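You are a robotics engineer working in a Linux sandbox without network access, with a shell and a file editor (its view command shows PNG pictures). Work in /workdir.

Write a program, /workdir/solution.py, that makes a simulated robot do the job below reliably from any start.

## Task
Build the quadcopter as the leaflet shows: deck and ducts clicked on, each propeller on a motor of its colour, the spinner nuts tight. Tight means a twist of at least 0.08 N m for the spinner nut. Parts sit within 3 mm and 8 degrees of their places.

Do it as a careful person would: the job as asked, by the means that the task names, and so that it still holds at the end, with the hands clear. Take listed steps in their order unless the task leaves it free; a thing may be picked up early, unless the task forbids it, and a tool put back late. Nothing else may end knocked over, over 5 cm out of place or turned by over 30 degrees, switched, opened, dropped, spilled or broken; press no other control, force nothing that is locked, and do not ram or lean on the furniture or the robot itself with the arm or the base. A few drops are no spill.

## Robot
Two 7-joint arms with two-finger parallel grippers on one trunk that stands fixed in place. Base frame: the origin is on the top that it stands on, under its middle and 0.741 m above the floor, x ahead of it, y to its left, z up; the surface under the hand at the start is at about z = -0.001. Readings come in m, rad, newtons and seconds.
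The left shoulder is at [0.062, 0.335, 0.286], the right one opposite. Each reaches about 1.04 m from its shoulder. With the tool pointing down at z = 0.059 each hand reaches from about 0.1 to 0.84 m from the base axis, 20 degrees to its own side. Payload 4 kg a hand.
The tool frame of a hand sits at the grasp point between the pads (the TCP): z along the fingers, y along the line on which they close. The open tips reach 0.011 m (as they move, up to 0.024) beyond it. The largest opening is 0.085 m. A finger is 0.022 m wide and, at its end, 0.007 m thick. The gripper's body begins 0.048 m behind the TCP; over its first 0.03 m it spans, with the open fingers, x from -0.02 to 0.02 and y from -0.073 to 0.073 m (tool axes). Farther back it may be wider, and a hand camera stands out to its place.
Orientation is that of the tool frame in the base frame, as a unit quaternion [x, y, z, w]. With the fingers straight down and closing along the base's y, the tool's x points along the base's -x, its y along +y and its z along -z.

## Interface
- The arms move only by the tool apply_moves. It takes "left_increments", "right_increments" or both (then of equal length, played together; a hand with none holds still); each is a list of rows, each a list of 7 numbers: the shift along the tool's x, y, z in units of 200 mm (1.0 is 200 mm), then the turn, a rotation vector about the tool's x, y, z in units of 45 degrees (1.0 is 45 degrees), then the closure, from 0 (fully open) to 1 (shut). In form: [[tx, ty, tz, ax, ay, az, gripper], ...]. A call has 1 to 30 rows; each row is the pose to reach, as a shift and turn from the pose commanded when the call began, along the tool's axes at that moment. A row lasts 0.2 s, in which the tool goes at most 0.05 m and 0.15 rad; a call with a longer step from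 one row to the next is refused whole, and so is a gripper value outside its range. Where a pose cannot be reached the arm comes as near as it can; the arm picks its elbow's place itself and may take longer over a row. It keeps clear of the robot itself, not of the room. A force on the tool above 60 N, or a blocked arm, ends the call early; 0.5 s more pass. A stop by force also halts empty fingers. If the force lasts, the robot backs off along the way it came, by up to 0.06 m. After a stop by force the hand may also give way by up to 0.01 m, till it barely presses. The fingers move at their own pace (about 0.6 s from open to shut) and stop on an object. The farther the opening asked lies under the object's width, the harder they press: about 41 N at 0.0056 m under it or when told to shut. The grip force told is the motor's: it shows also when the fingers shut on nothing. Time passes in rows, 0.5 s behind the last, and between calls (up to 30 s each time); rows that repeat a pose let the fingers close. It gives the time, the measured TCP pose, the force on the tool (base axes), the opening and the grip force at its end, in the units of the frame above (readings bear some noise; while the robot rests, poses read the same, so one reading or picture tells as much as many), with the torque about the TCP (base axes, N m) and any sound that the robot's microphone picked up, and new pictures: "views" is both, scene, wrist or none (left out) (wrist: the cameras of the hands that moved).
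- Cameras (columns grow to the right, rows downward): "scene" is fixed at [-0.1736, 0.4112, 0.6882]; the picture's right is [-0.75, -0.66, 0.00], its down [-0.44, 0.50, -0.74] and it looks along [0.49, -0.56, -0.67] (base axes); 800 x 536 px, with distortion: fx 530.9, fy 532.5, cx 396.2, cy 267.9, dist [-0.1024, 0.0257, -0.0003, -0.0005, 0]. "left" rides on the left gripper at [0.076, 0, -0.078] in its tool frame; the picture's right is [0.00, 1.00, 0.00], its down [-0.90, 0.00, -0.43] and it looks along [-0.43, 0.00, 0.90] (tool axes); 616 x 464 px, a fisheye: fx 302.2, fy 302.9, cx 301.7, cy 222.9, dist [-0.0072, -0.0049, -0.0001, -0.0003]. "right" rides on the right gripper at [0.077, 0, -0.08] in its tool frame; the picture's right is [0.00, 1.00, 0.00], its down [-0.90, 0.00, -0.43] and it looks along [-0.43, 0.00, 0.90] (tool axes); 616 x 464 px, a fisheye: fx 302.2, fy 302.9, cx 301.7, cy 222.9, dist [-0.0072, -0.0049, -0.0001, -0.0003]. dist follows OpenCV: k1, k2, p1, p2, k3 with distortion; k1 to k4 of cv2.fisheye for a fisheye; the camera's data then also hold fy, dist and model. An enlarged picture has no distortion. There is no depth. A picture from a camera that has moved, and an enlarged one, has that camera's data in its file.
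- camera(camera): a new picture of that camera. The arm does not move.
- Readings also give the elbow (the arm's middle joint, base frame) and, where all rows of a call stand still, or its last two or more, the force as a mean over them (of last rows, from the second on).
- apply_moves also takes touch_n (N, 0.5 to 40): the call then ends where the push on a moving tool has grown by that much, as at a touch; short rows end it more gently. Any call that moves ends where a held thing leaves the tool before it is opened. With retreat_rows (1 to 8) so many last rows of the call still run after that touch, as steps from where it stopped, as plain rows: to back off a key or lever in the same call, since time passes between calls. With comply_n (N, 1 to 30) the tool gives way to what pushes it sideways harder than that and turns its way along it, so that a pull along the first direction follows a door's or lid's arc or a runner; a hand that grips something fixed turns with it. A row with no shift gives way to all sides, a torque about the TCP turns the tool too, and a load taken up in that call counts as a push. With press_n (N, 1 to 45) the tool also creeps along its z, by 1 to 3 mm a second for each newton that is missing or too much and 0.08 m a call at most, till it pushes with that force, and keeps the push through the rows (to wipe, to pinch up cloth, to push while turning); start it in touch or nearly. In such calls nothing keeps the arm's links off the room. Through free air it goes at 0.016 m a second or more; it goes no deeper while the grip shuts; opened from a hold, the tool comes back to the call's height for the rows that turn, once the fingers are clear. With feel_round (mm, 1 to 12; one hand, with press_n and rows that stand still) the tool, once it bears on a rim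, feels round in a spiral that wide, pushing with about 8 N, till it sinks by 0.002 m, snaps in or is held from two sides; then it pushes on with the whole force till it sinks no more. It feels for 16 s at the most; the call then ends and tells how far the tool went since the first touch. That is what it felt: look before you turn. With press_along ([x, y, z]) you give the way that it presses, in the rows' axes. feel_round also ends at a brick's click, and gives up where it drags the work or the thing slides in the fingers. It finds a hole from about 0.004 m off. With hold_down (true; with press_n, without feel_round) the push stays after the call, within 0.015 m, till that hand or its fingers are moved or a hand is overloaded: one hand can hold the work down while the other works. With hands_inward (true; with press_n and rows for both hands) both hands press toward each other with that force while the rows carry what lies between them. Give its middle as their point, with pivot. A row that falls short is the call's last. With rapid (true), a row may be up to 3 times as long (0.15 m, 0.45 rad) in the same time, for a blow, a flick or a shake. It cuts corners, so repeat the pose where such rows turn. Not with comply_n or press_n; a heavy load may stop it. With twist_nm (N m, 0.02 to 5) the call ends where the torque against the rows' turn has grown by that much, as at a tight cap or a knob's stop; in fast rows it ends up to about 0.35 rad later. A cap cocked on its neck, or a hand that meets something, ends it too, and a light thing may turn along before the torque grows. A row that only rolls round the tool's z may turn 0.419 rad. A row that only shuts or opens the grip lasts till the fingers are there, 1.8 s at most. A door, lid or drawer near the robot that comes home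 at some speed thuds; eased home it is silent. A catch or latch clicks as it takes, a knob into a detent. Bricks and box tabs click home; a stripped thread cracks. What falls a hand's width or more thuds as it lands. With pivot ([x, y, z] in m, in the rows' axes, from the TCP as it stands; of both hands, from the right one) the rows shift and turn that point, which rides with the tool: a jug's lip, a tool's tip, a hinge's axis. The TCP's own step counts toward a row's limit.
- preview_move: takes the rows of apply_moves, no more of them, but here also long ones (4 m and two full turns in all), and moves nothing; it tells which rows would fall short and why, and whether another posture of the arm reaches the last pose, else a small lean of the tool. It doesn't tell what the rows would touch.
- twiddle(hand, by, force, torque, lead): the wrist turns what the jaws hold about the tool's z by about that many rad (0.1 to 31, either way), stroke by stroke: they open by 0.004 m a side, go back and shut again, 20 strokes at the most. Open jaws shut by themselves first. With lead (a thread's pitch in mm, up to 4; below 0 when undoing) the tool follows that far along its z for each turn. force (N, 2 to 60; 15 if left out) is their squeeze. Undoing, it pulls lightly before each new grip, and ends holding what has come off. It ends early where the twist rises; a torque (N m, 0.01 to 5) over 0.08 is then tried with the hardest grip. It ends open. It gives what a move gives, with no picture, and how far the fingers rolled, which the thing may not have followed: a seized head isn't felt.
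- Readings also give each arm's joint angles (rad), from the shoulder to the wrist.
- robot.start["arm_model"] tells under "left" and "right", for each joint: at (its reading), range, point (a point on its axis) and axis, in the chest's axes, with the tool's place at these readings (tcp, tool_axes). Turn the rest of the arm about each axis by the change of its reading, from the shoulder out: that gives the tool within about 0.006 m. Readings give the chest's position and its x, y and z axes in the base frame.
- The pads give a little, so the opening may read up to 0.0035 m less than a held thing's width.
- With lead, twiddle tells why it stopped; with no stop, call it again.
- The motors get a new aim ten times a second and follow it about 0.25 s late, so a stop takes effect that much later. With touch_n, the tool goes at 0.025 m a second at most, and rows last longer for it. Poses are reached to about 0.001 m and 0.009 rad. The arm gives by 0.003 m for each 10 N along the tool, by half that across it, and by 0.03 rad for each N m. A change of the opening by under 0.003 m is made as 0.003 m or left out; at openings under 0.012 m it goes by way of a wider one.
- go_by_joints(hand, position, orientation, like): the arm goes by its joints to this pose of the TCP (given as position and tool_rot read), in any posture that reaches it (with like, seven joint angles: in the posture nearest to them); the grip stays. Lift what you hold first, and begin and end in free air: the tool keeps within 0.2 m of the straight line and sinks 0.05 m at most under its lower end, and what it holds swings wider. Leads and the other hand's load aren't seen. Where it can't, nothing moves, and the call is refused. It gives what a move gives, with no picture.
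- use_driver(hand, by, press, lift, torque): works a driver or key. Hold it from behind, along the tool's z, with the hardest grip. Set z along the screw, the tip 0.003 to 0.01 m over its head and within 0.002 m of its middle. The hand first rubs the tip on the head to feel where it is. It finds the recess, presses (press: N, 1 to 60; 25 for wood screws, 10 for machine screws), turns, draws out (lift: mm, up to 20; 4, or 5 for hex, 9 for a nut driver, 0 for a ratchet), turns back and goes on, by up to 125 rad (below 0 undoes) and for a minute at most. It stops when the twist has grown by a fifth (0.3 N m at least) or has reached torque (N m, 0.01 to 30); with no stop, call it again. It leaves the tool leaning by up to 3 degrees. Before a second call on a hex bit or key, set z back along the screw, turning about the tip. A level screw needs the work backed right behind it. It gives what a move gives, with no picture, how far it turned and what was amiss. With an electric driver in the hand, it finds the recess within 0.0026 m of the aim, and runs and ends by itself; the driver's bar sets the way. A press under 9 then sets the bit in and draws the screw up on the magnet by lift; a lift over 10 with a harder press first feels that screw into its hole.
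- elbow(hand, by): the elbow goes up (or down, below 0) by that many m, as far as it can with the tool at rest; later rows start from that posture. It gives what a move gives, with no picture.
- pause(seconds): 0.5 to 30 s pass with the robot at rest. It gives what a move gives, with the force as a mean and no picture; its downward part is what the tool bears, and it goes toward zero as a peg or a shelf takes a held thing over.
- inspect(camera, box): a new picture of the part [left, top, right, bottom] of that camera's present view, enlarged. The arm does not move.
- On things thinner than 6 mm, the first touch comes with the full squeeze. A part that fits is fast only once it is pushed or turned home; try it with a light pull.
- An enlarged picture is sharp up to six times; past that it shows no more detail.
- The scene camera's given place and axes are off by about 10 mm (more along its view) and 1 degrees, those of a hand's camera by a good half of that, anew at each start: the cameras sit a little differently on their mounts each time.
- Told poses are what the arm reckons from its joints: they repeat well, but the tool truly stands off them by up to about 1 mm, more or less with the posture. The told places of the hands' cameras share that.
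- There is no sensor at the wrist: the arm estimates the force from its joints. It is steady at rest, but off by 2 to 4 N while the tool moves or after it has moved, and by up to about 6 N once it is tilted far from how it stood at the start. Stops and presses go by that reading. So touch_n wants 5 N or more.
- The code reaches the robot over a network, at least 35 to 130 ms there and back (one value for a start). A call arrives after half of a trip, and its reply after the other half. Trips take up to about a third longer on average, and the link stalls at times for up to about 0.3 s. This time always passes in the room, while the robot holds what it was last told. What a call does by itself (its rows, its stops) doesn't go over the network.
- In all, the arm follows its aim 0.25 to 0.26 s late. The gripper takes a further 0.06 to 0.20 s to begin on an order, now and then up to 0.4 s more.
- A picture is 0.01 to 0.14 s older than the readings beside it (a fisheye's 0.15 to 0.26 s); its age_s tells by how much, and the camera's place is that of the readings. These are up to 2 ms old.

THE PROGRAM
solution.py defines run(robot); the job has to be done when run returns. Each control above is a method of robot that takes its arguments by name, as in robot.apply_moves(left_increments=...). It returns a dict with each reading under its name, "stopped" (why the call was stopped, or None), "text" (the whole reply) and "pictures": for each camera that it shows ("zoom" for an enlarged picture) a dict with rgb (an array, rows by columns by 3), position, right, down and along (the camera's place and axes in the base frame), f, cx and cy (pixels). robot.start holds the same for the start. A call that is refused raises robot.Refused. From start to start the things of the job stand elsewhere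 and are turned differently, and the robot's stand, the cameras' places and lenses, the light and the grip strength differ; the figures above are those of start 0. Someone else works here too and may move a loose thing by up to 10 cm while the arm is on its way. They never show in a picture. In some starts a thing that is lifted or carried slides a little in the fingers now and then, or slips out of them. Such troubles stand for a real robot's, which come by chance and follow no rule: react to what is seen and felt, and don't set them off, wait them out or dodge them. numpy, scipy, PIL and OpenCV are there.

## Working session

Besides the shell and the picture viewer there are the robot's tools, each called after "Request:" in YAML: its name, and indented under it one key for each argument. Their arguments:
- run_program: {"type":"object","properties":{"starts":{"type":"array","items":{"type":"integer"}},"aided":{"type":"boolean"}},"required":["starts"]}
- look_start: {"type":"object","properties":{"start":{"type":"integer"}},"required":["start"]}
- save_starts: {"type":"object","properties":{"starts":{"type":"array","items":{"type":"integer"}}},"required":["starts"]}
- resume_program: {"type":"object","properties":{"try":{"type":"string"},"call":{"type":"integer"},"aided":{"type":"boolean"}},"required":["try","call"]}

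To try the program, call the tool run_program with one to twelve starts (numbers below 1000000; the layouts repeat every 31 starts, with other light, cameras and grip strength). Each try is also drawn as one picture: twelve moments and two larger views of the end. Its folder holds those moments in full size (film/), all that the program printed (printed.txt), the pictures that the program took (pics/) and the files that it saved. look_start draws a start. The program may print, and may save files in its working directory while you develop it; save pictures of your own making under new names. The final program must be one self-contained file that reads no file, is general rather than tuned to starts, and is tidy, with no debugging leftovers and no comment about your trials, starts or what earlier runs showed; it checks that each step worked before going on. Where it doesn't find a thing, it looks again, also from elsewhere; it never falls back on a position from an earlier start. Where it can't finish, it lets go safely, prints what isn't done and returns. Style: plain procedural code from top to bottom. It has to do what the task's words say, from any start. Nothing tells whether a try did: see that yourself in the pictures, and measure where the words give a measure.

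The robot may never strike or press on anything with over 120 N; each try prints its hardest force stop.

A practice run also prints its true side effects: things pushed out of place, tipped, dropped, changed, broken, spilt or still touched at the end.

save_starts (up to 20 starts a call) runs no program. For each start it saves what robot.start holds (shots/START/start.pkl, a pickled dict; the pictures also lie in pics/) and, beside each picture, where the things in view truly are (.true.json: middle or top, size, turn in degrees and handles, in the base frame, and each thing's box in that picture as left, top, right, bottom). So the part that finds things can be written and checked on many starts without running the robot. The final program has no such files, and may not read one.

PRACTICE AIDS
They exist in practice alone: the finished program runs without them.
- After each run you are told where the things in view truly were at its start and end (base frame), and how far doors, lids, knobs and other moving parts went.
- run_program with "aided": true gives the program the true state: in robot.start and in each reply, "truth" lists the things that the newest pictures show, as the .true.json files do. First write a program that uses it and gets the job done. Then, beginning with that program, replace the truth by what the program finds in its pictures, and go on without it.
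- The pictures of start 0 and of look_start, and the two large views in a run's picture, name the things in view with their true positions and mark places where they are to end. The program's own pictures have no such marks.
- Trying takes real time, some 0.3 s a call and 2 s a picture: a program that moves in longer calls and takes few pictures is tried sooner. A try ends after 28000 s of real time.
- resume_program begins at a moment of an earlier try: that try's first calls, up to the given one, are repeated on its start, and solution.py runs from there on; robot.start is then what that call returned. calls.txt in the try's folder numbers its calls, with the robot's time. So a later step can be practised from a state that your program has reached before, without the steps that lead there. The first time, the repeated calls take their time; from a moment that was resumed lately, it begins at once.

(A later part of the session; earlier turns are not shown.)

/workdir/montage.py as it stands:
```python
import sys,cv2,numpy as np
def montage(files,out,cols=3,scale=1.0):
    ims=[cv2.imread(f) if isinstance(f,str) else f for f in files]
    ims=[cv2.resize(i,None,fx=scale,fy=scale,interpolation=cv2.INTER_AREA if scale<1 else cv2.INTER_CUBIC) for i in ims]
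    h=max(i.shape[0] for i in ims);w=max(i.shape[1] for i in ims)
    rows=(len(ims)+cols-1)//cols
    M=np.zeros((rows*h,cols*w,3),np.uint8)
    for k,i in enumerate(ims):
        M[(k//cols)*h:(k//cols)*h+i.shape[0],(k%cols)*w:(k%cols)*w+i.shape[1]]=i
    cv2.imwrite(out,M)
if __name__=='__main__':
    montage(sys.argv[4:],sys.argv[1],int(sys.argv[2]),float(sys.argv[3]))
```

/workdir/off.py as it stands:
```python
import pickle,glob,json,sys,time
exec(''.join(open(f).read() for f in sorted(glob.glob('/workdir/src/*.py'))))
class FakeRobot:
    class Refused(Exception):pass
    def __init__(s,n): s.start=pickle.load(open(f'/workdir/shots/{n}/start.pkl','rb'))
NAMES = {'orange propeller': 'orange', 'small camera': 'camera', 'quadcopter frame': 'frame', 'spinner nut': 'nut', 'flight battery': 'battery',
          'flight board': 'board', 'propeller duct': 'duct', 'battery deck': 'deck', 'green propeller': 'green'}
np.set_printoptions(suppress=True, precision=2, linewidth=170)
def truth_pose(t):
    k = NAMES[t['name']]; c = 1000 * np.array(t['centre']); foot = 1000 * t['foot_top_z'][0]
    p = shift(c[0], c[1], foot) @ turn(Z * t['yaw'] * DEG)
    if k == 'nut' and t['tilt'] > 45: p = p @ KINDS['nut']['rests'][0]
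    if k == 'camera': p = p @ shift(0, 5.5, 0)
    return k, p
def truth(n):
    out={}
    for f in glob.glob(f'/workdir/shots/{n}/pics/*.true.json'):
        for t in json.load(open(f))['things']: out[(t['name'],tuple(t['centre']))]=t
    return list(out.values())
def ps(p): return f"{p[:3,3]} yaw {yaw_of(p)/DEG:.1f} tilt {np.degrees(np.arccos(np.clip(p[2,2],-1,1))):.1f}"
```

```bash
cd /workdir && cat src/h_plan.py src/i_work.py
```

```text
# ---------------------------------------------------------------- choosing a grasp

def tips_on(grip, approach, floors):
    """Where the finger tips go, in the part's axes, so that the pads cover most of the faces; and how much they cover.

    A floor is a direction and the level along it that both corners of the tips have to stay above.
    """
    across, edge = np.cross(grip["axis"], Z), np.cross(grip["axis"], approach)
    ticks, shares = np.arange(-16, 16.1, 0.4), np.linspace(-0.8, 0.8, 5)
    tips = (grip["centre"] + ticks[:, None, None] * across + ticks[:, None] * Z).reshape(-1, 3)
    for up, level in floors:
        tips = tips[tips @ up - 11 * abs(edge @ up) >= level - 0.05]
    if not len(tips):
        return None, 0.0
    spots = grip["centre"] + (shares[:, None, None] * grip["span"][0] * across + shares[:, None] * grip["span"][1] * Z).reshape(-1, 3)
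    depth, aside = (tips[:, None] - spots) @ approach, np.abs((tips[:, None] - spots) @ edge)
    cover = np.clip(np.minimum(depth, 11 - aside) / 2 + 0.25, 0, 1).mean(1)
    best = np.argmax(cover - 0.01 * np.abs((tips - grip["centre"]) @ edge) + 0.002 * np.minimum(depth.min(1), 3))
    return tips[best], cover[best]


def holds(name, source, target, seating):
    """The ways to hold a part that is to go from one pose to another, as the tool's poses in the part's axes."""
    facts, found = KINDS[name], []
    for grip, angle in itertools.product(facts["grips"], range(-180, 180, 10)):
        approach = turn(grip["axis"] * angle * DEG)[:3, :3] @ -Z
        leans = [angle_between(approach, -pose[2, :3]) / DEG for pose in (source, target)]
        level = abs(source[2, :3] @ grip["axis"]) < 0.6 and abs(target[2, :3] @ grip["axis"]) < 0.2
        if not level or leans[0] > 62 or leans[1] > (facts["slant"] if seating else 60) + 2:
            continue
        floors = [(source[2, :3], world["table"] + 1.2 - source[2, 3] + abs(source[2, :3] @ grip["axis"]) * (grip["width"] / 2 + 11))]
        if not seating:
            floors.append((target[2, :3], world["table"] + (1.2 if leans[1] < 5 else -0.5) - target[2, 3]))
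        if seating or grip["ledge"]:
            floors.append((Z, grip["floor"]))
        if name == "frame" and things_of("battery", "seated"):
            floors.append((Z, 7))
        tips, cover = tips_on(grip, approach, floors)
        for side in (-1, 1) if cover > 0.3 else ():
            tool = shift(*tips - tip_reach(grip["width"]) * approach)
            tool[:3, :3] = np.array([np.cross(side * grip["axis"], approach), side * grip["axis"], approach]).T
            under = sum(max(0.0, -pose[2, :3] @ tool[:3, 0] - 0.55) for pose in (source, target))
            cost = sum(leans) / 20 + 3 * (1 - cover) + 10 * under + 0.12 * (grip["width"] - facts["grips"][0]["width"])
            found.append({"tool": tool, "width": grip["width"], "cost": cost})
    return sorted(found, key=lambda hold: hold["cost"])


def strain(hand, thing, pose, hold, opening):
    """How awkward it is to have the open hand round a part at a pose, and to come there; None if it cannot be done."""
    tool = pose @ hold["tool"]
    joints = clear_posture(hand, shift(0, 0, 2) @ tool, opening, ignore=[thing])
    if joints is None or any(clear_posture(hand, away, opening, ignore=[thing], berth=2, like=joints) is None
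                             for away in (tool @ shift(0, 0, -45), shift(0, 0, 45) @ tool)):
        return None
    return 0.3 * abs(joints[6]) + 0.5 * abs(joints[4]) + 1.5 * max(0.0, abs(joints[3] - 1.6) - 0.6) + 5 * max(0.0, 0.4 - abs(joints[5]))


def ways_to_pick(thing, target, seating):
    """Every hand and hold with which a part can be picked up so as to end turned like the target, the best first."""
    source = at_rest(thing["kind"], thing["pose"], world["table"])
    source, ways = thing["pose"] if source is None else source, []
    for hold, hand in itertools.product(holds(thing["kind"], source, target, seating), HANDS):
        for play in (16, 8) if world["arms"][hand]["calibrated"] else ():
            cost = strain(hand, thing, source, hold, hold["width"] + play)
            if cost is not None:
                failures = sum(tried == hand and gap(tool, hold["tool"])[1] < 0.1 for tried, tool in thing["failures"])
                cost += hold["cost"] + 0.5 * world["arms"][hand]["parked"] + 4 / play + failures
                ways.append({**hold, "hand": hand, "opening": hold["width"] + play, "cost": cost})
                break
    return sorted(ways, key=lambda way: way["cost"])


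def plan_seating(thing, seat):
    """The best way to take a part straight to its seat on the frame, or None."""
    frame, count, plans = things_of("frame")[0], KINDS[thing["kind"]]["symmetry"], []
    for way in ways_to_pick(thing, frame["pose"] @ seat, True):
        if plans and way["cost"] > min(plan["cost"] for plan in plans):
            break
        for k in range(count):
            target = seat @ turn(Z * 2 * PI * k / count)
            cost = strain(way["hand"], thing, frame["pose"] @ target, way, way["width"] + 8)
            if cost is not None:
                outward = (target @ way["tool"])[:2, 0] @ seat[:2, 3] / 100
                plans.append({**way, "target": target, "cost": way["cost"] + cost + 0.7 + outward})
    return min(plans, key=lambda plan: plan["cost"], default=None)


def fixed_distance(points):
    """The distance to everything that stays where it is."""
    return np.min([room_distance(points)] + [distance_to(model, pose, points) for model, pose, _ in world["fixtures"]], axis=0)


def reaches_of(points):
    return np.array([np.linalg.norm((points - shoulder_of(hand))[:, :2], axis=1) for hand in HANDS])


def motors_at(pose):
    return apply(pose, [(x, y, 0) for x, y, _ in MOTORS])


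def in_the_way(name, pose):
    """The loose parts that lie where such a part is to go; a nut also needs room for the fingers."""
    found = []
    for thing in things_of(None, "loose"):
        points = apply(thing["pose"], KINDS[thing["kind"]]["model"]["edges"][::3, :3]) * [1, 1, 0] + (pose[2, 3] + 10) * Z
        room = np.linalg.norm((points - pose[:3, 3])[:, :2], axis=1).min() - KINDS[name]["radius"]
        if name == "frame" and room < 60:
            room = distance_to(model_of(name), pose, points + 2 * Z).min() - 8
        if thing["kind"] != "frame" and room < (24 if thing["kind"] == "nut" and name in ("frame", "duct") else 3):
            found.append(thing)
    return found


def building_sites():
    """Poses of the frame in which a hand can work and turn over every seat; those that take the least moving first."""
    here = things_of("frame")[0]["pose"]
    poses = [here] + [shift(x, y, world["table"]) @ turn(Z * (yaw_of(here) + k * PI / 8))
                      for x in range(220, 520, 20) for y in range(-700, 200, 20) for k in range(-4, 4)]
    seats = np.vstack([np.vstack([motors_at(pose), pose[:3, 3]]) for pose in poses])
    reaches = reaches_of(seats)
    spare = np.min([np.minimum(reaches - 275, 705 - reaches).max(0), reaches.min(0) - 180, fixed_distance(seats + 8 * Z) - 44,
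                    fixed_distance(seats + 138 * Z) - 112], axis=0).reshape(-1, 5).min(1)
    if spare[0] > (-8 if things_of(None, "seated") else 0):
        return [here]
    poses = sorted((pose for pose, room in zip(poses, spare) if room > 6), key=lambda pose: gap(pose, here)[0])[:400]
    return sorted(poses, key=lambda pose: len(in_the_way("frame", pose)) + gap(pose, here)[0] / 150 + gap(pose, here)[1])


def free_spots(thing, hands):
    """Bare places on the table, in reach of the hands, with room for a part and the fingers; the handiest first."""
    spots = np.array([(x, y, world["table"]) for x in range(100, 660, 15) for y in range(-760, 420, 15)], float)
    room = np.minimum(fixed_distance(spots + 8 * Z), spots @ world["room"]["axes"][:, 0] - world["room"]["front"] - 60)
    for other in things_of(None, "loose"):
        if other is not thing:
            room = np.minimum(room, distance_to(KINDS[other["kind"]]["model"], other["pose"], spots + 10 * Z))
    for motor in motors_at(world["site"]):
        room = np.minimum(room, np.linalg.norm(spots - motor, axis=1) - 68)
    room -= KINDS[thing["kind"]]["radius"]
    ease = np.minimum(reaches_of(spots) - 280, 690 - reaches_of(spots))
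    merit = np.minimum(room, 45) + 0.2 * np.clip(ease, -40, 100).sum(0) + 0.2 * np.minimum(fixed_distance(spots + 110 * Z), 130)
    chosen = []
    for k in np.argsort(0.04 * np.linalg.norm(spots - middle_of(thing), axis=1) - merit):
        reached = any(ease[HANDS.index(hand), k] > 0 for hand in hands)
        if room[k] > 10 and reached and all(np.linalg.norm(spots[k] - spot) > 55 for spot in chosen):
            chosen.append(spots[k])
    return chosen[:16]


def plan_setting(thing, ways, targets):
    """The ways to set a part down on the table at any of the targets, the best first."""
    costs = [(way, target, strain(way["hand"], thing, shift(0, 0, 1) @ target, way, way["width"] + 12))
             for way in ways for target in targets]
    plans = [{**way, "target": target, "cost": way["cost"] + cost} for way, target, cost in costs if cost is not None]
    return sorted(plans, key=lambda plan: plan["cost"])


def plan_shift(thing, rest, suits, ways=None):
    """A way to set a part down at a bare place, lying as rest says, in a pose for which suits is true; or None."""
    ways = ways or ways_to_pick(thing, shift(0, 0, world["table"]) @ rest, False)[:5]
    for spot in free_spots(thing, {way["hand"] for way in ways}):
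        targets = [shift(*spot) @ turn(Z * (yaw_of(thing["pose"] @ inverse(rest)) + k * PI / 6)) @ rest for k in range(12)]
        for plan in plan_setting(thing, ways, targets)[:4]:
            before, thing["pose"] = thing["pose"], plan["target"]
            good, thing["pose"] = suits(thing), before
            if good:
                return plan
    return None


def can_stand_up(thing):
    return bool(ways_to_pick(thing, shift(0, 0, world["table"]), False))


def plan_handier(thing, suits):
    """A way to stand a part upright where suits is true, or else to lay it down where that can be done."""
    plan = plan_shift(thing, HERE, suits)
    for rest in KINDS[thing["kind"]]["rests"]:
        if plan is None and abs(rest[2, 2]) < 0.5:
            plan = plan_shift(thing, rest, can_stand_up)
    return plan


# ---------------------------------------------------------------- handling

def holding(hand):
    """Whether the fingers still stand on the part that they took."""
    arm = world["arms"][hand]
    return opening_of(hand) > 1 and abs(opening_of(hand) - arm["width"] + 1) < 3.2 and reading(hand, "grasp_force") > 8


def let_go(hand, state, play=10.0, back=45.0):
    """Opens the fingers and draws them back; state is what has become of the part."""
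    arm = world["arms"][hand]
    thing, held = arm["load"]
    move_thing(thing, tool_pose(hand) @ held)
    thing["state"], arm["load"] = state, None
    set_opening(hand, min(85.5, arm["width"] + play))
    if back:
        glide(hand, tool_pose(hand) @ shift(0, 0, -back), step=6)


def pick(thing, plan):
    """Takes a part up as planned; False if it has moved or did not come along."""
    hand, hold, planned = plan["hand"], plan["tool"], thing["pose"]
    arm = world["arms"][hand]
    thing["failures"].append((hand, hold))
    if not park(other_hand(hand)):
        return False
    set_opening(hand, plan["opening"])
    if not travel(hand, planned @ hold @ shift(0, 0, -45), planned @ hold):
        return False
    for reach in (12, 3):
        if not sight(hand, thing, reach):
            thing["state"] = "lost"
            return False
        if strain(hand, thing, thing["pose"], plan, plan["opening"]) is None:
            return False
        if not arrive(hand, thing["pose"] @ hold @ shift(0, 0, -22)):
            return False
    grasp = thing["pose"] @ hold
    glide(hand, grasp, step=2.0, touch_n=7)
    if gap(tool_pose(hand), grasp)[0] > 2:
        glide(hand, grasp @ shift(0, 0, -45), step=6)
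        return False
    set_opening(hand, plan["width"] - 7)
    thing.update(state="held", source=thing["pose"])
    arm.update(load=(thing, shift(*(inverse(tool_pose(hand)) @ grasp)[:3, 3] * [1, 0, 1]) @ inverse(hold)), width=plan["width"])
    if not holding(hand):
        let_go(hand, "loose", plan["opening"] - plan["width"])
        return False
    glide(hand, shift(0, 0, 14) @ grasp, step=3)
    glide(hand, shift(0, 0, 45) @ grasp, step=10)
    if not holding(hand):
        let_go(hand, "lost", back=0)
        return False
    thing["failures"].clear()
    return True


def set_down(hand, target):
    """Sets the held part down on the table; False if it cannot get there or the place is taken."""
    arm = world["arms"][hand]
    target = shift(0, 0, arm["table"] - world["table"]) @ target
    tool = target @ inverse(arm["load"][1])
    if not travel(hand, shift(0, 0, 36) @ tool, tool) or not holding(hand):
        return False
    sight_load(hand)
    tool = target @ inverse(arm["load"][1])
    corners = apply(tool, [(x, 0, tip_reach(arm["width"])) for x in (-11, 11)])
    tool = shift(0, 0, max(0.3, arm["table"] + 0.7 - corners[:, 2].min())) @ tool
    if clear_posture(hand, shift(0, 0, 6) @ tool, opening_of(hand), berth=-2, like=joints_of(hand)) is None:
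        return False
    glide(hand, shift(0, 0, 32) @ tool, step=6)
    if not glide(hand, shift(0, 0, 6) @ tool, step=4, touch_n=8)["stopped"]:
        glide(hand, tool, step=1.2, touch_n=7)
    if gap(tool_pose(hand), tool)[0] > 5 or not holding(hand):
        world["taken"].append(target[:3, 3])
        glide(hand, shift(0, 0, 45) @ tool, step=6)
        return False
    let_go(hand, "loose", 14)
    return True


def height_over(hand, seat):
    """How far the held part is above its seat."""
    return (inverse(things_of("frame")[0]["pose"] @ seat) @ tool_pose(hand) @ world["arms"][hand]["load"][1])[2, 3]


def sight_frame(hand, reach):
    frame = things_of("frame")[0]
    if frame["state"] != "lost" and not sight(hand, frame, reach):
        frame["state"] = "lost"
    return frame["state"] != "lost"


def keep_to_frame(hand):
    """Measures the frame; if it has been moved, finds it and takes the hand back to where it stood over it."""
    frame, opening = things_of("frame")[0], opening_of(hand)
    stand = inverse(frame["pose"]) @ tool_pose(hand)
    for _ in range(3):
        if gap(frame["pose"] @ stand, tool_pose(hand))[0] < 4 and sight_frame(hand, 8):
            return True
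        look_round(frame)
        if frame["state"] != "lost" and park(other_hand(hand)):
            set_opening(hand, opening)
            travel(hand, frame["pose"] @ stand)
    return False


def insert(hand, seat):
    """Brings the held part over its seat, lines it up by sight and lowers it; False if it does not go in."""
    arm, frame = world["arms"][hand], things_of("frame")[0]
    lead, hover = KINDS[arm["load"][0]["kind"]]["lead"], max(45, OVERHEAD - seat[2, 3])

    def aim(height):
        return frame["pose"] @ shift(0, 0, height) @ seat @ inverse(arm["load"][1])

    def line_up(reach):
        return (holding(hand) and sight_load(hand) and sight_frame(hand, reach)
                and clear_posture(hand, aim(6), opening_of(hand), berth=-2, like=joints_of(hand)) is not None
                and arrive(hand, aim(lead + 2 + reach / 3)))

    if frame["state"] == "lost" or not travel(hand, aim(hover), aim(0)):
        return False
    top, world["snapped"] = tool_pose(hand)[2, 3], False
    if line_up(10) and line_up(3):
        send(hand, [aim(height) for height in np.arange(lead + 2, -1.1, -1.0)], touch_n=12)
        for force in (12, 20, 0):
            if not sight_frame(hand, 3):
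                break
            sight_load(hand)
            if height_over(hand, seat) < 2.4:
                return True
            if force and holding(hand):
                send(hand, [arm["aim"]] * 2, press_n=force, feel_round=force / 6, press_along=(-arm["aim"][2, :3]).tolist())
    glide(hand, shift(0, 0, top - tool_pose(hand)[2, 3]) @ tool_pose(hand), step=4)
    return False


def press_home(hand, name, seat):
    """Presses with the finger tips on a part that lies on its seat, harder and harder, till it snaps in."""
    arm, frame, (opening, level) = world["arms"][hand], things_of("frame")[0], KINDS[name]["press"]
    stands = [seat @ shift(0, 0, level + tip_reach(opening) + 4.5) @ pointing(k * PI / 2) for k in range(4)]
    stands = [stand for stand in stands if clear_posture(hand, frame["pose"] @ shift(0, 0, 3) @ stand, opening) is not None]
    if not stands:
        return False
    stand = min(stands, key=lambda pose: gap(frame["pose"] @ pose, tool_pose(hand))[1])
    set_opening(hand, opening)
    if not (travel(hand, frame["pose"] @ shift(0, 0, 40) @ stand) and keep_to_frame(hand) and arrive(hand, frame["pose"] @ stand)):
        return False
    glide(hand, frame["pose"] @ shift(0, 0, -7) @ stand, step=1.5, touch_n=7)
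    for force in (18, 27, 36, 45):
        if not world["snapped"]:
            send(hand, [arm["aim"]] * 6, press_n=force)
    for height in (6, 20, 45):
        glide(hand, frame["pose"] @ shift(0, 0, height) @ stand, step=8)
    return world["snapped"]


def tighten(hand):
    """Screws the nut between the fingers down till the twist has risen to half as much again as is asked."""
    arm, reply = world["arms"][hand], {"stopped": None}
    for _ in range(5):
        if not reply["stopped"]:
            reply = note(world["robot"].twiddle(hand=hand, by=14, lead=1.0, torque=0.12))
    arm["closure"] = 1 - (arm["width"] + 10) / 85.5
    track_aim(hand)
    return "torque asked" in (reply["stopped"] or "")
```

```bash
cd /workdir && cat src/j_main.py dev/dbg.py dry.py tmp/a8.py tmp/o5.py
```

```text
# ---------------------------------------------------------------- building

def put_away(hand):
    """Frees a hand: what it holds goes back on the table, and what has slipped out is noted as lost."""
    arm = world["arms"][hand]
    for _ in range(2):
        if arm["load"] and holding(hand):
            thing, held = arm["load"]
            glide(hand, shift(0, 0, 25) @ tool_pose(hand), step=6)
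            rest = min(KINDS[thing["kind"]]["rests"], key=lambda rest: angle_between(rest[2, :3], thing["source"][2, :3]) + rest[2, 3] / 99)
            way = {"hand": hand, "tool": inverse(held), "width": arm["width"], "cost": 0.0}
            plan = None if thing["kind"] == "frame" else plan_shift(thing, rest, bool, [way])
            set_down(hand, plan["target"] if plan else thing["source"])
    if arm["load"] and holding(hand):
        glide(hand, shift(0, 0, arm["table"] - middle_of(arm["load"][0])[2]) @ tool_pose(hand), step=4, touch_n=6)
    if arm["load"]:
        let_go(hand, "lost", back=45 * holding(hand))


def relocate(thing, plan):
    """Takes a part to another place on the table."""
    if plan is None:
        return False
    done = pick(thing, plan) and set_down(plan["hand"], plan["target"])
    put_away(plan["hand"])
    return done


def clear_away(thing):
    return relocate(thing, plan_handier(thing, can_stand_up))


def settle_frame():
    """Sees to it that the frame stands where all its seats can be worked on; False while that is not yet so."""
    frame = things_of("frame")[0]
    world["site"] = frame["pose"]
    sites = building_sites()
    if not sites or sites[0] is frame["pose"]:
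        return True
    ways = ways_to_pick(frame, frame["pose"], False)[:6]
    for site in sites[:40]:
        blockers = in_the_way("frame", site)
        plans = plan_setting(frame, ways, [site])
        if ways and (blockers or plans):
            world["site"] = site
            clear_away(blockers[0]) if blockers else relocate(frame, plans[0])
            return False
    return True


def check_seat(hand, thing, seat):
    """Measures a part that has been let go on the frame: its distance from its seat, or None if it is not over it."""
    frame, model = things_of("frame")[0], KINDS[thing["kind"]]["model"]
    if not keep_to_frame(hand):
        return None
    thing["pose"] = place = frame["pose"] @ seat
    spread = (0.3, 0.3, 2, 0.3, 0.3, 5) if thing["kind"] == "nut" else (1, 1, 1 if KINDS[thing["kind"]]["press"] else 0.1, 2, 2, 5)
    starts = [shift(0, 0, z) @ place for z in (0, 3, 6)[:3 if thing["kind"] == "nut" else 1]]
    found = best_fit(model, starts, [portrait(hand, model, place, 8)], spread, others=neighbours(thing), reaches=(2, 1.5, 0.9, 0.55, 0.35))
    if agrees(found):
        thing["pose"] = found["pose"]
    elif not sight(hand, thing, 10):
        thing["state"] = "lost"
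    distance, angle = gap(thing["pose"], place)
    aside = np.linalg.norm((thing["pose"] - place)[:2, 3])
    if KINDS[thing["kind"]]["symmetry"] > 4:
        angle = angle_between(thing["pose"][:3, 2], Z)
    return distance if thing["state"] != "lost" and aside < 2.5 and angle < 6 * DEG else None


def make_fast(hand, thing, seat):
    """Lets go of a part in its seat, presses it home or screws it down where that is asked, and checks it."""
    name, frame = thing["kind"], things_of("frame")[0]
    fast = tighten(hand) if name == "nut" else world["snapped"] or not KINDS[name]["press"]
    grasp = inverse(frame["pose"]) @ tool_pose(hand)
    let_go(hand, "loose")
    for _ in range(4):
        distance = check_seat(hand, thing, seat)
        if distance is None or fast and distance < 2.5:
            return distance is not None
        if name == "nut":
            fast = arrive(hand, frame["pose"] @ grasp, 3) and tighten(hand)
            grasp = inverse(frame["pose"]) @ tool_pose(hand)
            glide(hand, shift(0, 0, 45) @ tool_pose(hand), step=6)
        elif KINDS[name]["press"]:
            fast = press_home(hand, name, seat)
    return False


def mount(thing, plan):
    """Picks a part up, sets it into its seat and makes it fast."""
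    hand, seat = plan["hand"], plan["target"]
    for _ in range(3 if pick(thing, plan) else 0):
        if holding(hand) and insert(hand, shift(0, 0, THREAD if thing["kind"] == "nut" else 0) @ seat):
            if make_fast(hand, thing, seat):
                thing.update(state="seated", on_frame=seat, pose=things_of("frame")[0]["pose"] @ seat)
            break
        if holding(hand):
            look_round(things_of("frame")[0])
    put_away(hand)
    return thing["state"] == "seated"


def advance(jobs):
    """Does the next thing that brings one of a step's jobs on; a job that is done leaves the list."""
    if things_of(None, "lost"):
        find_lost()
    frame = things_of("frame")[0]
    if frame["state"] == "lost" or not settle_frame():
        return
    jobs.sort(key=lambda job: (1, 0, 2)[min(2, len(in_the_way(job[0], frame["pose"] @ job[1])))])
    name, seat = jobs[0]
    blockers = sorted(in_the_way(name, frame["pose"] @ seat), key=lambda thing: thing["kind"] == name)
    if (len(blockers) > 1 or blockers and blockers[0]["kind"] != name) and clear_away(blockers[0]):
        return
    parts = [thing for thing in blockers if thing["kind"] == name] or things_of(name, "loose")
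    plans = [(thing, plan_seating(thing, seat)) for thing in parts]
    plans = sorted((entry for entry in plans if entry[1]), key=lambda entry: entry[1]["cost"])
    if plans:
        if mount(*plans[0]):
            jobs.pop(0)
        return
    for thing in sorted(parts, key=lambda thing: len(thing["failures"]) - can_stand_up(thing)):
        plan = plan_handier(thing, lambda moved: plan_seating(moved, seat))
        if plan:
            relocate(thing, plan)
            return
    for thing in parts:
        near = [other for other in things_of(None, "loose") if other is not thing and other["kind"] != "frame"
                and distance_to(KINDS[other["kind"]]["model"], other["pose"], middle_of(thing)[None])[0] < 70]
        if any(clear_away(other) for other in near):
            return


def build():
    """Works through the leaflet's steps; returns the titles of the parts that are not on."""
    steps = [list(step) for step in STEPS]
    survey()
    for jobs in steps if any(arm["calibrated"] for arm in world["arms"].values()) else ():
        for _ in range(8 + 7 * len(jobs)):
            if jobs:
                advance(jobs)
        if jobs:
            break
    return [KINDS[name]["title"] for jobs in steps for name, _ in jobs]


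def run(robot):
    set_up(robot)
    missing = build()
    for hand in sorted(HANDS, key=lambda hand: world["arms"][hand]["parked"]):
        park(hand)
    print("Not fitted: " + ", ".join(missing) + "." if missing else "The quadcopter is built.")
import time as _time, pickle as _pickle, traceback as _tb
np.set_printoptions(suppress=True, precision=2, linewidth=170)
_D = dict(n=0, depth=0, calls=0, truth=[], t0=_time.time(), last=None)
_NAMES = {'orange propeller': 'orange', 'small camera': 'camera', 'quadcopter frame': 'frame', 'spinner nut': 'nut', 'flight battery': 'battery',
          'flight board': 'board', 'propeller duct': 'duct', 'battery deck': 'deck', 'green propeller': 'green'}
def _p(*a):
    with open('log.txt', 'a') as f: f.write('  ' * _D['depth'] + ' '.join(str(x) for x in a) + '\n')
def _ps(p): return f"{p[:3,3]} yaw {yaw_of(p)/DEG:.1f} tilt {np.degrees(np.arccos(np.clip(p[2,2],-1,1))):.1f}"
def _fmt(a):
    if isinstance(a, np.ndarray): return _ps(a) if a.shape == (4, 4) else str(a)[:80]
    if isinstance(a, dict):
        if 'kind' in a and 'pose' in a: return f"<{a['kind']} {a.get('state')} {_fmt(a['pose'])}>"
        if 'hand' in a and 'cost' in a: return f"<plan {a['hand']} w{a['width']} o{a['opening']} cost {a['cost']:.2f} hold {_ps(a['tool'])} target {_ps(a['target']) if 'target' in a else ''}>"
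        return '{..}'
    if callable(a): return 'fn'
    return str(a)[:80]
def _overlay(v, items, text=''):
    im = (255 * (v['rgb'][:, :, ::-1] / 255.) ** 0.7).astype(np.uint8).copy()
    for m, p, o in items:
        P, N = contours(m, p, v, o)
        for u in project(v, P): cv2.circle(im, (int(u[0] * 8), int(u[1] * 8)), 9, (255, 0, 255), -1, cv2.LINE_AA, 3)
    cv2.putText(im, text, (5, 20), 0, 0.6, (0, 0, 0), 3); cv2.putText(im, text, (5, 20), 0, 0.6, (255, 255, 255), 1)
    return im
_fit = fit
def fit(model, pose, views, spread, axes=HERE, others=(), **k):
    r = _fit(model, pose, views, spread, axes, others, **k); r['_dbg'] = (model, views, others, pose); return r
_agrees = agrees
def agrees(found, *a, **k):
    ok = _agrees(found, *a, **k)
    if '_dbg' in found and found is not _D['last']:
        _D['last'] = found; _D['n'] += 1
        model, views, others, first = found['_dbg']
        name = next((n for n in KINDS if KINDS[n]['model'] is model), 'frame+')
        text = f"{_D['n']} {name} e{found['edges']:.2f} c{found['colours']:.2f} {'ok' if ok else 'NO'}"
        _p('fit', text, _ps(found['pose']), 'moved', found['pose'][:3, 3] - first[:3, 3])
        cv2.imwrite(f"f{_D['n']:03d}.jpg", _overlay(views[-1], [(model, found['pose'], others)], text), [1, 85])
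    return ok
def _wrap(name):
    f = globals()[name]
    def g(*a, **k):
        t = _time.time()
        _p(f"> {name}", *[_fmt(x) for x in a], *[f"{n}={_fmt(x)}" for n, x in k.items()], f"[call {_D['calls']} t {world['readings'].get('time_s')}]")
        _D['depth'] += 1
        try: r = f(*a, **k)
        finally: _D['depth'] -= 1
        extra = ''
        if name == 'sight_load' and r: extra = 'held ' + _ps(world['arms'][a[0]]['load'][1])
        _p(f"< {name}", _fmt(r), extra, f"({_time.time()-t:.1f}s)")
        return r
    globals()[name] = g
for _n in 'calibrate pick set_down insert plan_seating plan_shift sight_load let_go travel adopt press_home tighten check_seat survey find look_round fit_part clear_away steady_frame'.split():
    if _n in globals(): _wrap(_n)
class _Robot:
    def __init__(s, r): s.r = r; s.start = r.start; s.Refused = r.Refused
    def __getattr__(s, n):
        def g(**k):
            try: r = getattr(s.r, n)(**k)
            except s.Refused as e: _p('REFUSED', n, e); raise
            _D['calls'] += 1
            if r.get('truth'): _D['truth'] = r['truth']
            extra = [l for l in r['text'].split('\n') if l and not l.startswith(('time_s', 'left_', 'right_', 'chest', 'truth', 'left joints', 'right joints', 'stops so far', 'hardest press', 'head pan'))]
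            opts = {a: b for a, b in k.items() if 'increments' not in a}
            if n not in ('inspect', 'camera') and (extra or r['stopped'] or (opts and n != 'go_by_joints')):
                h = k.get('hand') or ('left' if 'left_increments' in k else 'right')
                _p(f"#{_D['calls']} {n} {opts if n!='go_by_joints' else ''} pos", 1000 * np.array(r.get(h + '_position', [0])), 'F', r.get(h + '_wrist_force'), 'M', r.get(h + '_moment'), 'open', r.get(h + '_opening'), r.get(h + '_grasp_force'), 'STOP' if r['stopped'] else '', extra)
            return r
        return g
def _save_world(name):
    for t in world['things']: t.pop('view', None)
    _pickle.dump({k: v for k, v in world.items() if k not in ('robot', 'views')}, open(name, 'wb'))
def _snap(hand, name, centre=None, radius=110):
    v = close_up(hand, middle_of(things_of('frame')[0]) if centre is None else centre, radius)
    cv2.imwrite(name + '.jpg', _overlay(v, [], name), [1, 88])
def _truth_pose(t, table=None):
    k = _NAMES[t['name']]; c = 1000 * np.array(t['centre']); foot = 1000 * t['foot_top_z'][0]
    p = shift(c[0], c[1], foot) @ turn(Z * t['yaw'] * DEG)
    if k == 'nut' and t['tilt'] > 45: p = p @ KINDS['nut']['rests'][0]
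    if k == 'camera': p = p @ shift(0, 5.5, 0)
    return k, p
def _load_world(robot, path):
    world.clear(); world.update(_pickle.load(open(path, 'rb'))); world['robot'] = robot; world['views'] = []
    note(robot.start)
_D['zooms'] = []
_recognise = recognise
def recognise(view, thing, spot):
    t = _time.time(); r = _recognise(view, thing, spot); _p('recognise', view['hand'], thing['kind'], spot, r, f'{_time.time()-t:.1f}s')
    _D['zooms'].append((thing['kind'], spot, r, {k: v for k, v in view.items() if k != 'masks'}))
    return r
for _n in 'look_at reconsider sweep mount relocate put_away find_lost building_sites'.split(): _wrap(_n)
def _report():
    _p('TIME', world['readings'].get('time_s'), 'calls', _D['calls'], 'real', round(_time.time() - _D['t0']))
    for t in world['things']: _p('THING', t['kind'], t['state'], _ps(t['pose']) if t['pose'] is not None else '')
    for h, a in world['arms'].items(): _p('ARM', h, a['calibrated'], a['error'][:3, 3], 1000 * rotvec_of(a['error']), round(a['table'], 2))
    if world['room']: _p('ROOM', {k: round(float(v)) for k, v in world['room'].items() if np.ndim(v) == 0}, yaw_of(world['room']['axes']) / DEG)
def _map(name):
    R = world['room']; im = np.zeros((*CELLS.shape[:2], 3), np.uint8); best = np.full(CELLS.shape[:2], 1e9)
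    for v in world['views']:
        d = np.where(v['seen'], np.linalg.norm((CELLS - v['pose'][:3, 3])[..., :2], axis=2), 1e9); m = d < best; best[m] = d[m]
        im[m] = sample(v['rgb'], v['pixels'])[m][:, ::-1]
    im = cv2.resize(im, None, fx=2, fy=2)
    def line(mask, col):
        cv2.drawContours(im, cv2.findContours(cv2.resize(mask.astype(np.uint8), None, fx=2, fy=2, interpolation=0), cv2.RETR_LIST, 1)[0], -1, col, 1)
    line(R['inside'], (255, 255, 0)); line(R['clutter'] == 0, (0, 0, 255))
    P = lambda p: tuple(int(x) for x in (2 * (p - CELLS[0, 0]) / CELL)[1::-1])
    for t in things_of(None, 'loose', 'seated'): cv2.circle(im, P(middle_of(t)), int(KINDS[t['kind']]['radius'] / 2) + 2, (0, 255, 0), 1)
    for v in world['views']: cv2.drawMarker(im, P(v['pose'][:3, 3]), (255, 255, 255) if v['hand'] == 'right' else (255, 0, 255), 0, 8)
    im = im[::-1, ::-1][30:560, 40:].copy(); cv2.putText(im, name + ' ' + ' '.join(t['kind'] for t in things_of(None, 'lost')), (5, 20), 0, 0.6, (255, 255, 255), 1)
    cv2.imwrite(name + '.png', im); return im
_run = run
def run(robot):
    try: _run(_Robot(robot))
    except Exception: _p(_tb.format_exc()); raise
    finally:
        _report(); _map('map_end')
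_survey = survey
def survey():
    _survey(); _report(); _map('map'); _save_world('world.pkl')
    _pickle.dump(dict(views=[{k: v for k, v in w.items() if k not in ('masks', 'pixels', 'weight')} for w in world['views']], zooms=_D['zooms'][:0]), open('survey.pkl', 'wb'))
_advance = advance
def advance(jobs):
    _p('==== ADVANCE', [j[0] for j in jobs], 'call', _D['calls']); _advance(jobs)
_check_seat = check_seat
def check_seat(hand, thing, seat):
    r = _check_seat(hand, thing, seat)
    if _D['last']: _p('SEAT', thing['kind'], r, _ps(inverse(things_of('frame')[0]['pose'] @ seat) @ _D['last']['pose']))
    return r
_swing = swing
def swing(hand, joints, pose=None):
    j, t, c = joints_of(hand), world['readings']['time_s'], _D['calls']
    t0 = world['robot'].r.pause(seconds=0.5)['time_s'] if _D.get('timing') else t
    r = _swing(hand, joints, pose)
    if _D['calls'] == c + 1 and (_D.get('timing') or np.abs(joints_of(hand) - joints).max() > 0.1):
        _p('SWING', hand, 'delta', joints - j, 'max %.2f' % np.abs(joints - j).max(), 'time %.1f' % (world['readings']['time_s'] - t0), 'joint err %.3f' % np.abs(joints_of(hand) - joints).max(), 'pose err', '' if pose is None else np.round(gap(pose, tool_pose(hand)), 3))
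    return r
exec(open('/workdir/off.py').read())
V='-v' in sys.argv
def setj(hand,j):
    t=forward(hand,j)[0][0]; R=world['readings']
    R[hand+'_joint angles']=list(j); R[hand+'_position']=t[:3,3]/1000; R[hand+'_tool_rot']=Rotation.from_matrix(t[:3,:3]).as_quat()
    world['arms'][hand]['aim']=t
    c,r=arm_balls(hand,j,opening_of(hand)); d=(room_distance(c[0,:-12])-r[:-12]).min(); S['wall']=min(S['wall'],d)
def swing(hand,joints,pose=None):
    S['t']+=0.8+np.abs(joints-joints_of(hand)).max()/0.35; setj(hand,joints); return True
def send(hand,poses,**o):
    j=joints_of(hand); arm=world['arms'][hand]; S['t']+=0.6+0.2*len(poses)
    for pose in poses[::-3][::-1]:
        for _ in range(4):
            tool, points, axes = (v[0] for v in forward(hand, j))
            e = np.r_[(pose[:3, 3] - tool[:3, 3]) / 1000, rotvec_of(pose @ inverse(tool))]
            J = np.hstack([np.cross(axes, tool[:3, 3] - points) / 1000, axes]).T
            j=j+J.T@np.linalg.solve(J@J.T+1e-6*np.eye(6),e)
    world['readings'][hand+'_opening']=(arm['width']-1 if arm['load'] else 85.5*(1-arm['closure']))/1000
    setj(hand,j); world['snapped']=world['snapped'] or 'press_n' in o
    return {'stopped':None}
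sight=lambda *a:True
sight_load=lambda *a:True
holding=lambda hand:bool(world['arms'][hand]['load'])
def tighten(hand): S['t']+=150; return True
def check_seat(hand,thing,seat): thing['pose']=things_of('frame')[0]['pose']@seat; return 0.
survey=find_lost=lambda:None
look_round=lambda t:None
def wrapf(n):
    f=globals()[n]
    def g(*a,**k):
        t=time.time(); src=ps(a[0]['pose']) if isinstance(a[0],dict) else ''; r=f(*a,**k)
        if n=='travel':
            if not r: S['log'].append('!travel'); V and print('   travel FAILED',a[0],ps(a[1]))
        elif a[1] is not None:
            S['log'].append(('' if n=='mount' else n[0]+':')+a[0]['kind'][:4]+'.'+a[1]['hand'][0]+('' if r else '!'))
            V and print(n,a[0]['kind'],a[1]['hand'],src,'->',ps(a[1]['target']),'hold',ps(a[1]['tool']),r)
        return r
    globals()[n]=g
for n in ('mount','relocate','travel','shove'):
    if n in globals(): wrapf(n)
def load(d):
    world.clear(); world.update(pickle.load(open(f'{d}/world.pkl','rb'))); world.setdefault('taken',[])
    for t in world['things']: t.setdefault('faint',False)
    S.update(t=0,wall=1e3,log=[])
S={}
if __name__=='__main__':
  for d in [a for a in sys.argv[1:] if a[0]!='-']:
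    load(d); t=time.time(); lost=[t_['kind'] for t_ in things_of(None,'lost')]
    missing=[]
    for jobs in [list(s) for s in STEPS]:
        for _ in range(8+7*len(jobs)):
            n=len(S['log'])
            if jobs: advance(jobs)
            if len(S['log'])==n: break
        missing+=[(j[0],[t_['pose'][:2,3].round() for t_ in things_of(j[0],'loose')]) for j in jobs]
    print(d[-8:],'LOST' if lost else '',lost or '','MISSING' if missing else 'ok',missing or '','cpu %d robot %d wall %.0f'%(time.time()-t,S['t'],S['wall']),' '.join(l for l in S['log'] if V or ':' in l and 'r:nut' not in l or '!' in l),'nut moves',sum('r:nut' in l for l in S['log']),flush=True)
exec(open('/workdir/off.py').read())
for d in sorted(glob.glob('runs/020*'))+sorted(glob.glob('runs/01[79]*')):
    D=pickle.load(open(f'{d}/survey.pkl','rb')); world.clear(); world.update(pickle.load(open(f'{d}/world.pkl','rb')))
    world['views']=D['views']
    if 'start13' in d:
        world['views']=D['views'][:8]; world['things']=[]
        for v in world['views']: v['cast']=np.array([.06,-.15]); v.pop('explained')
    for v in world['views']: chart(v)
    draw_map(); R=world['room']; depth, side = np.moveaxis(CELLS @ R['axes'][:, :2], 2, 0)
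    h=0
    for v in world['views']:
        b=v['bare']; nb=without_specks(v['seen']&~b,2000)
        rim=b&np.roll(nb,-1,0)&np.roll(nb,-5,0)&np.roll(b,3,0)
        h=h+np.histogram(depth[rim],100,(400,800))[0]
    h=ndimage.gaussian_filter1d(h*1.,1); k=[i for i in range(1,99) if h[i]>h[i-1] and h[i]>=h[i+1] and h[i]>15]
    print(d[-7:],'front %d back %d'%(R['front'],R['back']),[(402+4*i,int(h[i])) for i in k])
exec(open('/workdir/off.py').read())
for d in sys.argv[1:]:
    D=pickle.load(open(f'{d}/survey.pkl','rb')); world.clear(); world.update(pickle.load(open(f'{d}/world.pkl','rb')))
    R=lambda:'%d/%d'%tuple(world['room'][k] for k in('right','back'))
    world['views']=D['views']
    for v in world['views']: chart(v)
    draw_map(); out=[d[-8:],'front %d yaw %.1f'%(world['room']['front'],yaw_of(world['room']['axes'])/DEG),R(),'|']
    for a in world['arms'].values(): a.update(error=np.eye(4),calibrated=False,table=0.)
    world['views']=[]; world['things']=[]
    for i,v in enumerate(D['views'][:8]):
        chart(v); world['views'].append(v)
        if i>=2: draw_map(); out.append(R())
    print(*out)
```

```bash
cd /workdir && cat off.py sv.py lg.sh dev/t6.py; python3 montage.py tmp/m.png 3 0.62 runs/020_start{4,6,8,11,12,16}/map.png; ls runs/020_start12 runs/020_start12/film
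```

```text
import pickle,glob,json,sys,time
exec(''.join(open(f).read() for f in sorted(glob.glob('/workdir/src/*.py'))))
class FakeRobot:
    class Refused(Exception):pass
    def __init__(s,n): s.start=pickle.load(open(f'/workdir/shots/{n}/start.pkl','rb'))
NAMES = {'orange propeller': 'orange', 'small camera': 'camera', 'quadcopter frame': 'frame', 'spinner nut': 'nut', 'flight battery': 'battery',
          'flight board': 'board', 'propeller duct': 'duct', 'battery deck': 'deck', 'green propeller': 'green'}
np.set_printoptions(suppress=True, precision=2, linewidth=170)
def truth_pose(t):
    k = NAMES[t['name']]; c = 1000 * np.array(t['centre']); foot = 1000 * t['foot_top_z'][0]
    p = shift(c[0], c[1], foot) @ turn(Z * t['yaw'] * DEG)
    if k == 'nut' and t['tilt'] > 45: p = p @ KINDS['nut']['rests'][0]
    if k == 'camera': p = p @ shift(0, 5.5, 0)
    return k, p
def truth(n):
    out={}
    for f in glob.glob(f'/workdir/shots/{n}/pics/*.true.json'):
        for t in json.load(open(f))['things']: out[(t['name'],tuple(t['centre']))]=t
    return list(out.values())
def ps(p): return f"{p[:3,3]} yaw {yaw_of(p)/DEG:.1f} tilt {np.degrees(np.arccos(np.clip(p[2,2],-1,1))):.1f}"
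# survey summary: python3 sv.py RUNPREFIX
exec(open('/workdir/off.py').read()); import re
for d in sorted(glob.glob(f'/workdir/runs/{sys.argv[1]}_start*'),key=lambda d:int(d.split('start')[1])):
    n=int(d.split('start')[1]); L=open(d+'/log.txt').read(); W=pickle.load(open(d+'/world.pkl','rb'))
    fits=re.findall(r'fit (\d+) (\S+) e(\S+) c(\S+) (\w+).*\n *recognise',L)
    ok=sorted((f for f in fits if f[4]=='ok'),key=lambda f:f[2]); no=sorted((f for f in fits if f[4]!='ok'),key=lambda f:f[2])
    errs=[]
    for t in truth(n%31):
        if t['name'] in NAMES:
            k,p=truth_pose(t); m=apply(p,KINDS[k]['height']/2*Z)
            errs.append((round(min([np.linalg.norm((middle_of(x)-m)[:2]) for x in W['things'] if x['kind']==k and x['state']!='lost'],default=999),1),k))
    print(n,re.findall('TIME.*',L)[0],'lost',[t['kind'] for t in W['things'] if t['state']=='lost'],'cal',[(a['calibrated'],round(float(a['table']),1)) for a in W['arms'].values()],'worst',[(float(a),b) for a,b in sorted(errs)[-2:]])
    print('    weak ok',[' '.join(f[:4]) for f in ok[:2]],len(no),'NO, best',[' '.join(f[:4]) for f in no[-2:]],'looks',L.count('< look_at True'),L.count('< look_at False'),'travelF',L.count('< travel False'),'calF',L.count('< calibrate False'),'STOP',L.count('STOP'),'Error' in L)
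#!/bin/bash
# usage: lg.sh [run-dir-pattern]
d=$(ls -d /workdir/runs/*$1* | tail -1); echo $d
grep -v "[<>] travel.*\(True\|call\)\|> plan_\|adopt\|go_by\|let_go\|> sight_load" $d/log.txt | sed 's/apply_moves //; s/M \[[^]]*\] //; s/; the commanded pose.*//; s/the force on the tool changed by as much as was asked/touch/; s/  */ /g'
def build():
    survey(); return ['all']
runs/020_start12:
calls.txt
f001.jpg
f002.jpg
f003.jpg
f004.jpg
f005.jpg
f006.jpg
f007.jpg
f008.jpg
f009.jpg
f010.jpg
f011.jpg
f012.jpg
f013.jpg
f014.jpg
f015.jpg
f016.jpg
f017.jpg
f018.jpg
f019.jpg
f020.jpg
f021.jpg
f022.jpg
f023.jpg
f024.jpg
f025.jpg
f026.jpg
f027.jpg
f028.jpg
f029.jpg
f030.jpg
f031.jpg
f032.jpg
f033.jpg
f034.jpg
f035.jpg
f036.jpg
f037.jpg
f038.jpg
f039.jpg
f040.jpg
f041.jpg
f042.jpg
f043.jpg
f044.jpg
f045.jpg
f046.jpg
f047.jpg
film
film.png
log.txt
map.png
map_end.png
pics
printed.txt
solution.py
survey.pkl
world.pkl

runs/020_start12/film:
00_0s.png
01_23s.png
02_39s.png
03_57s.png
04_68s.png
05_84s.png
06_104s.png
07_120s.png
08_147s.png
09_168s.png
10_190s.png
11_200s.png
```

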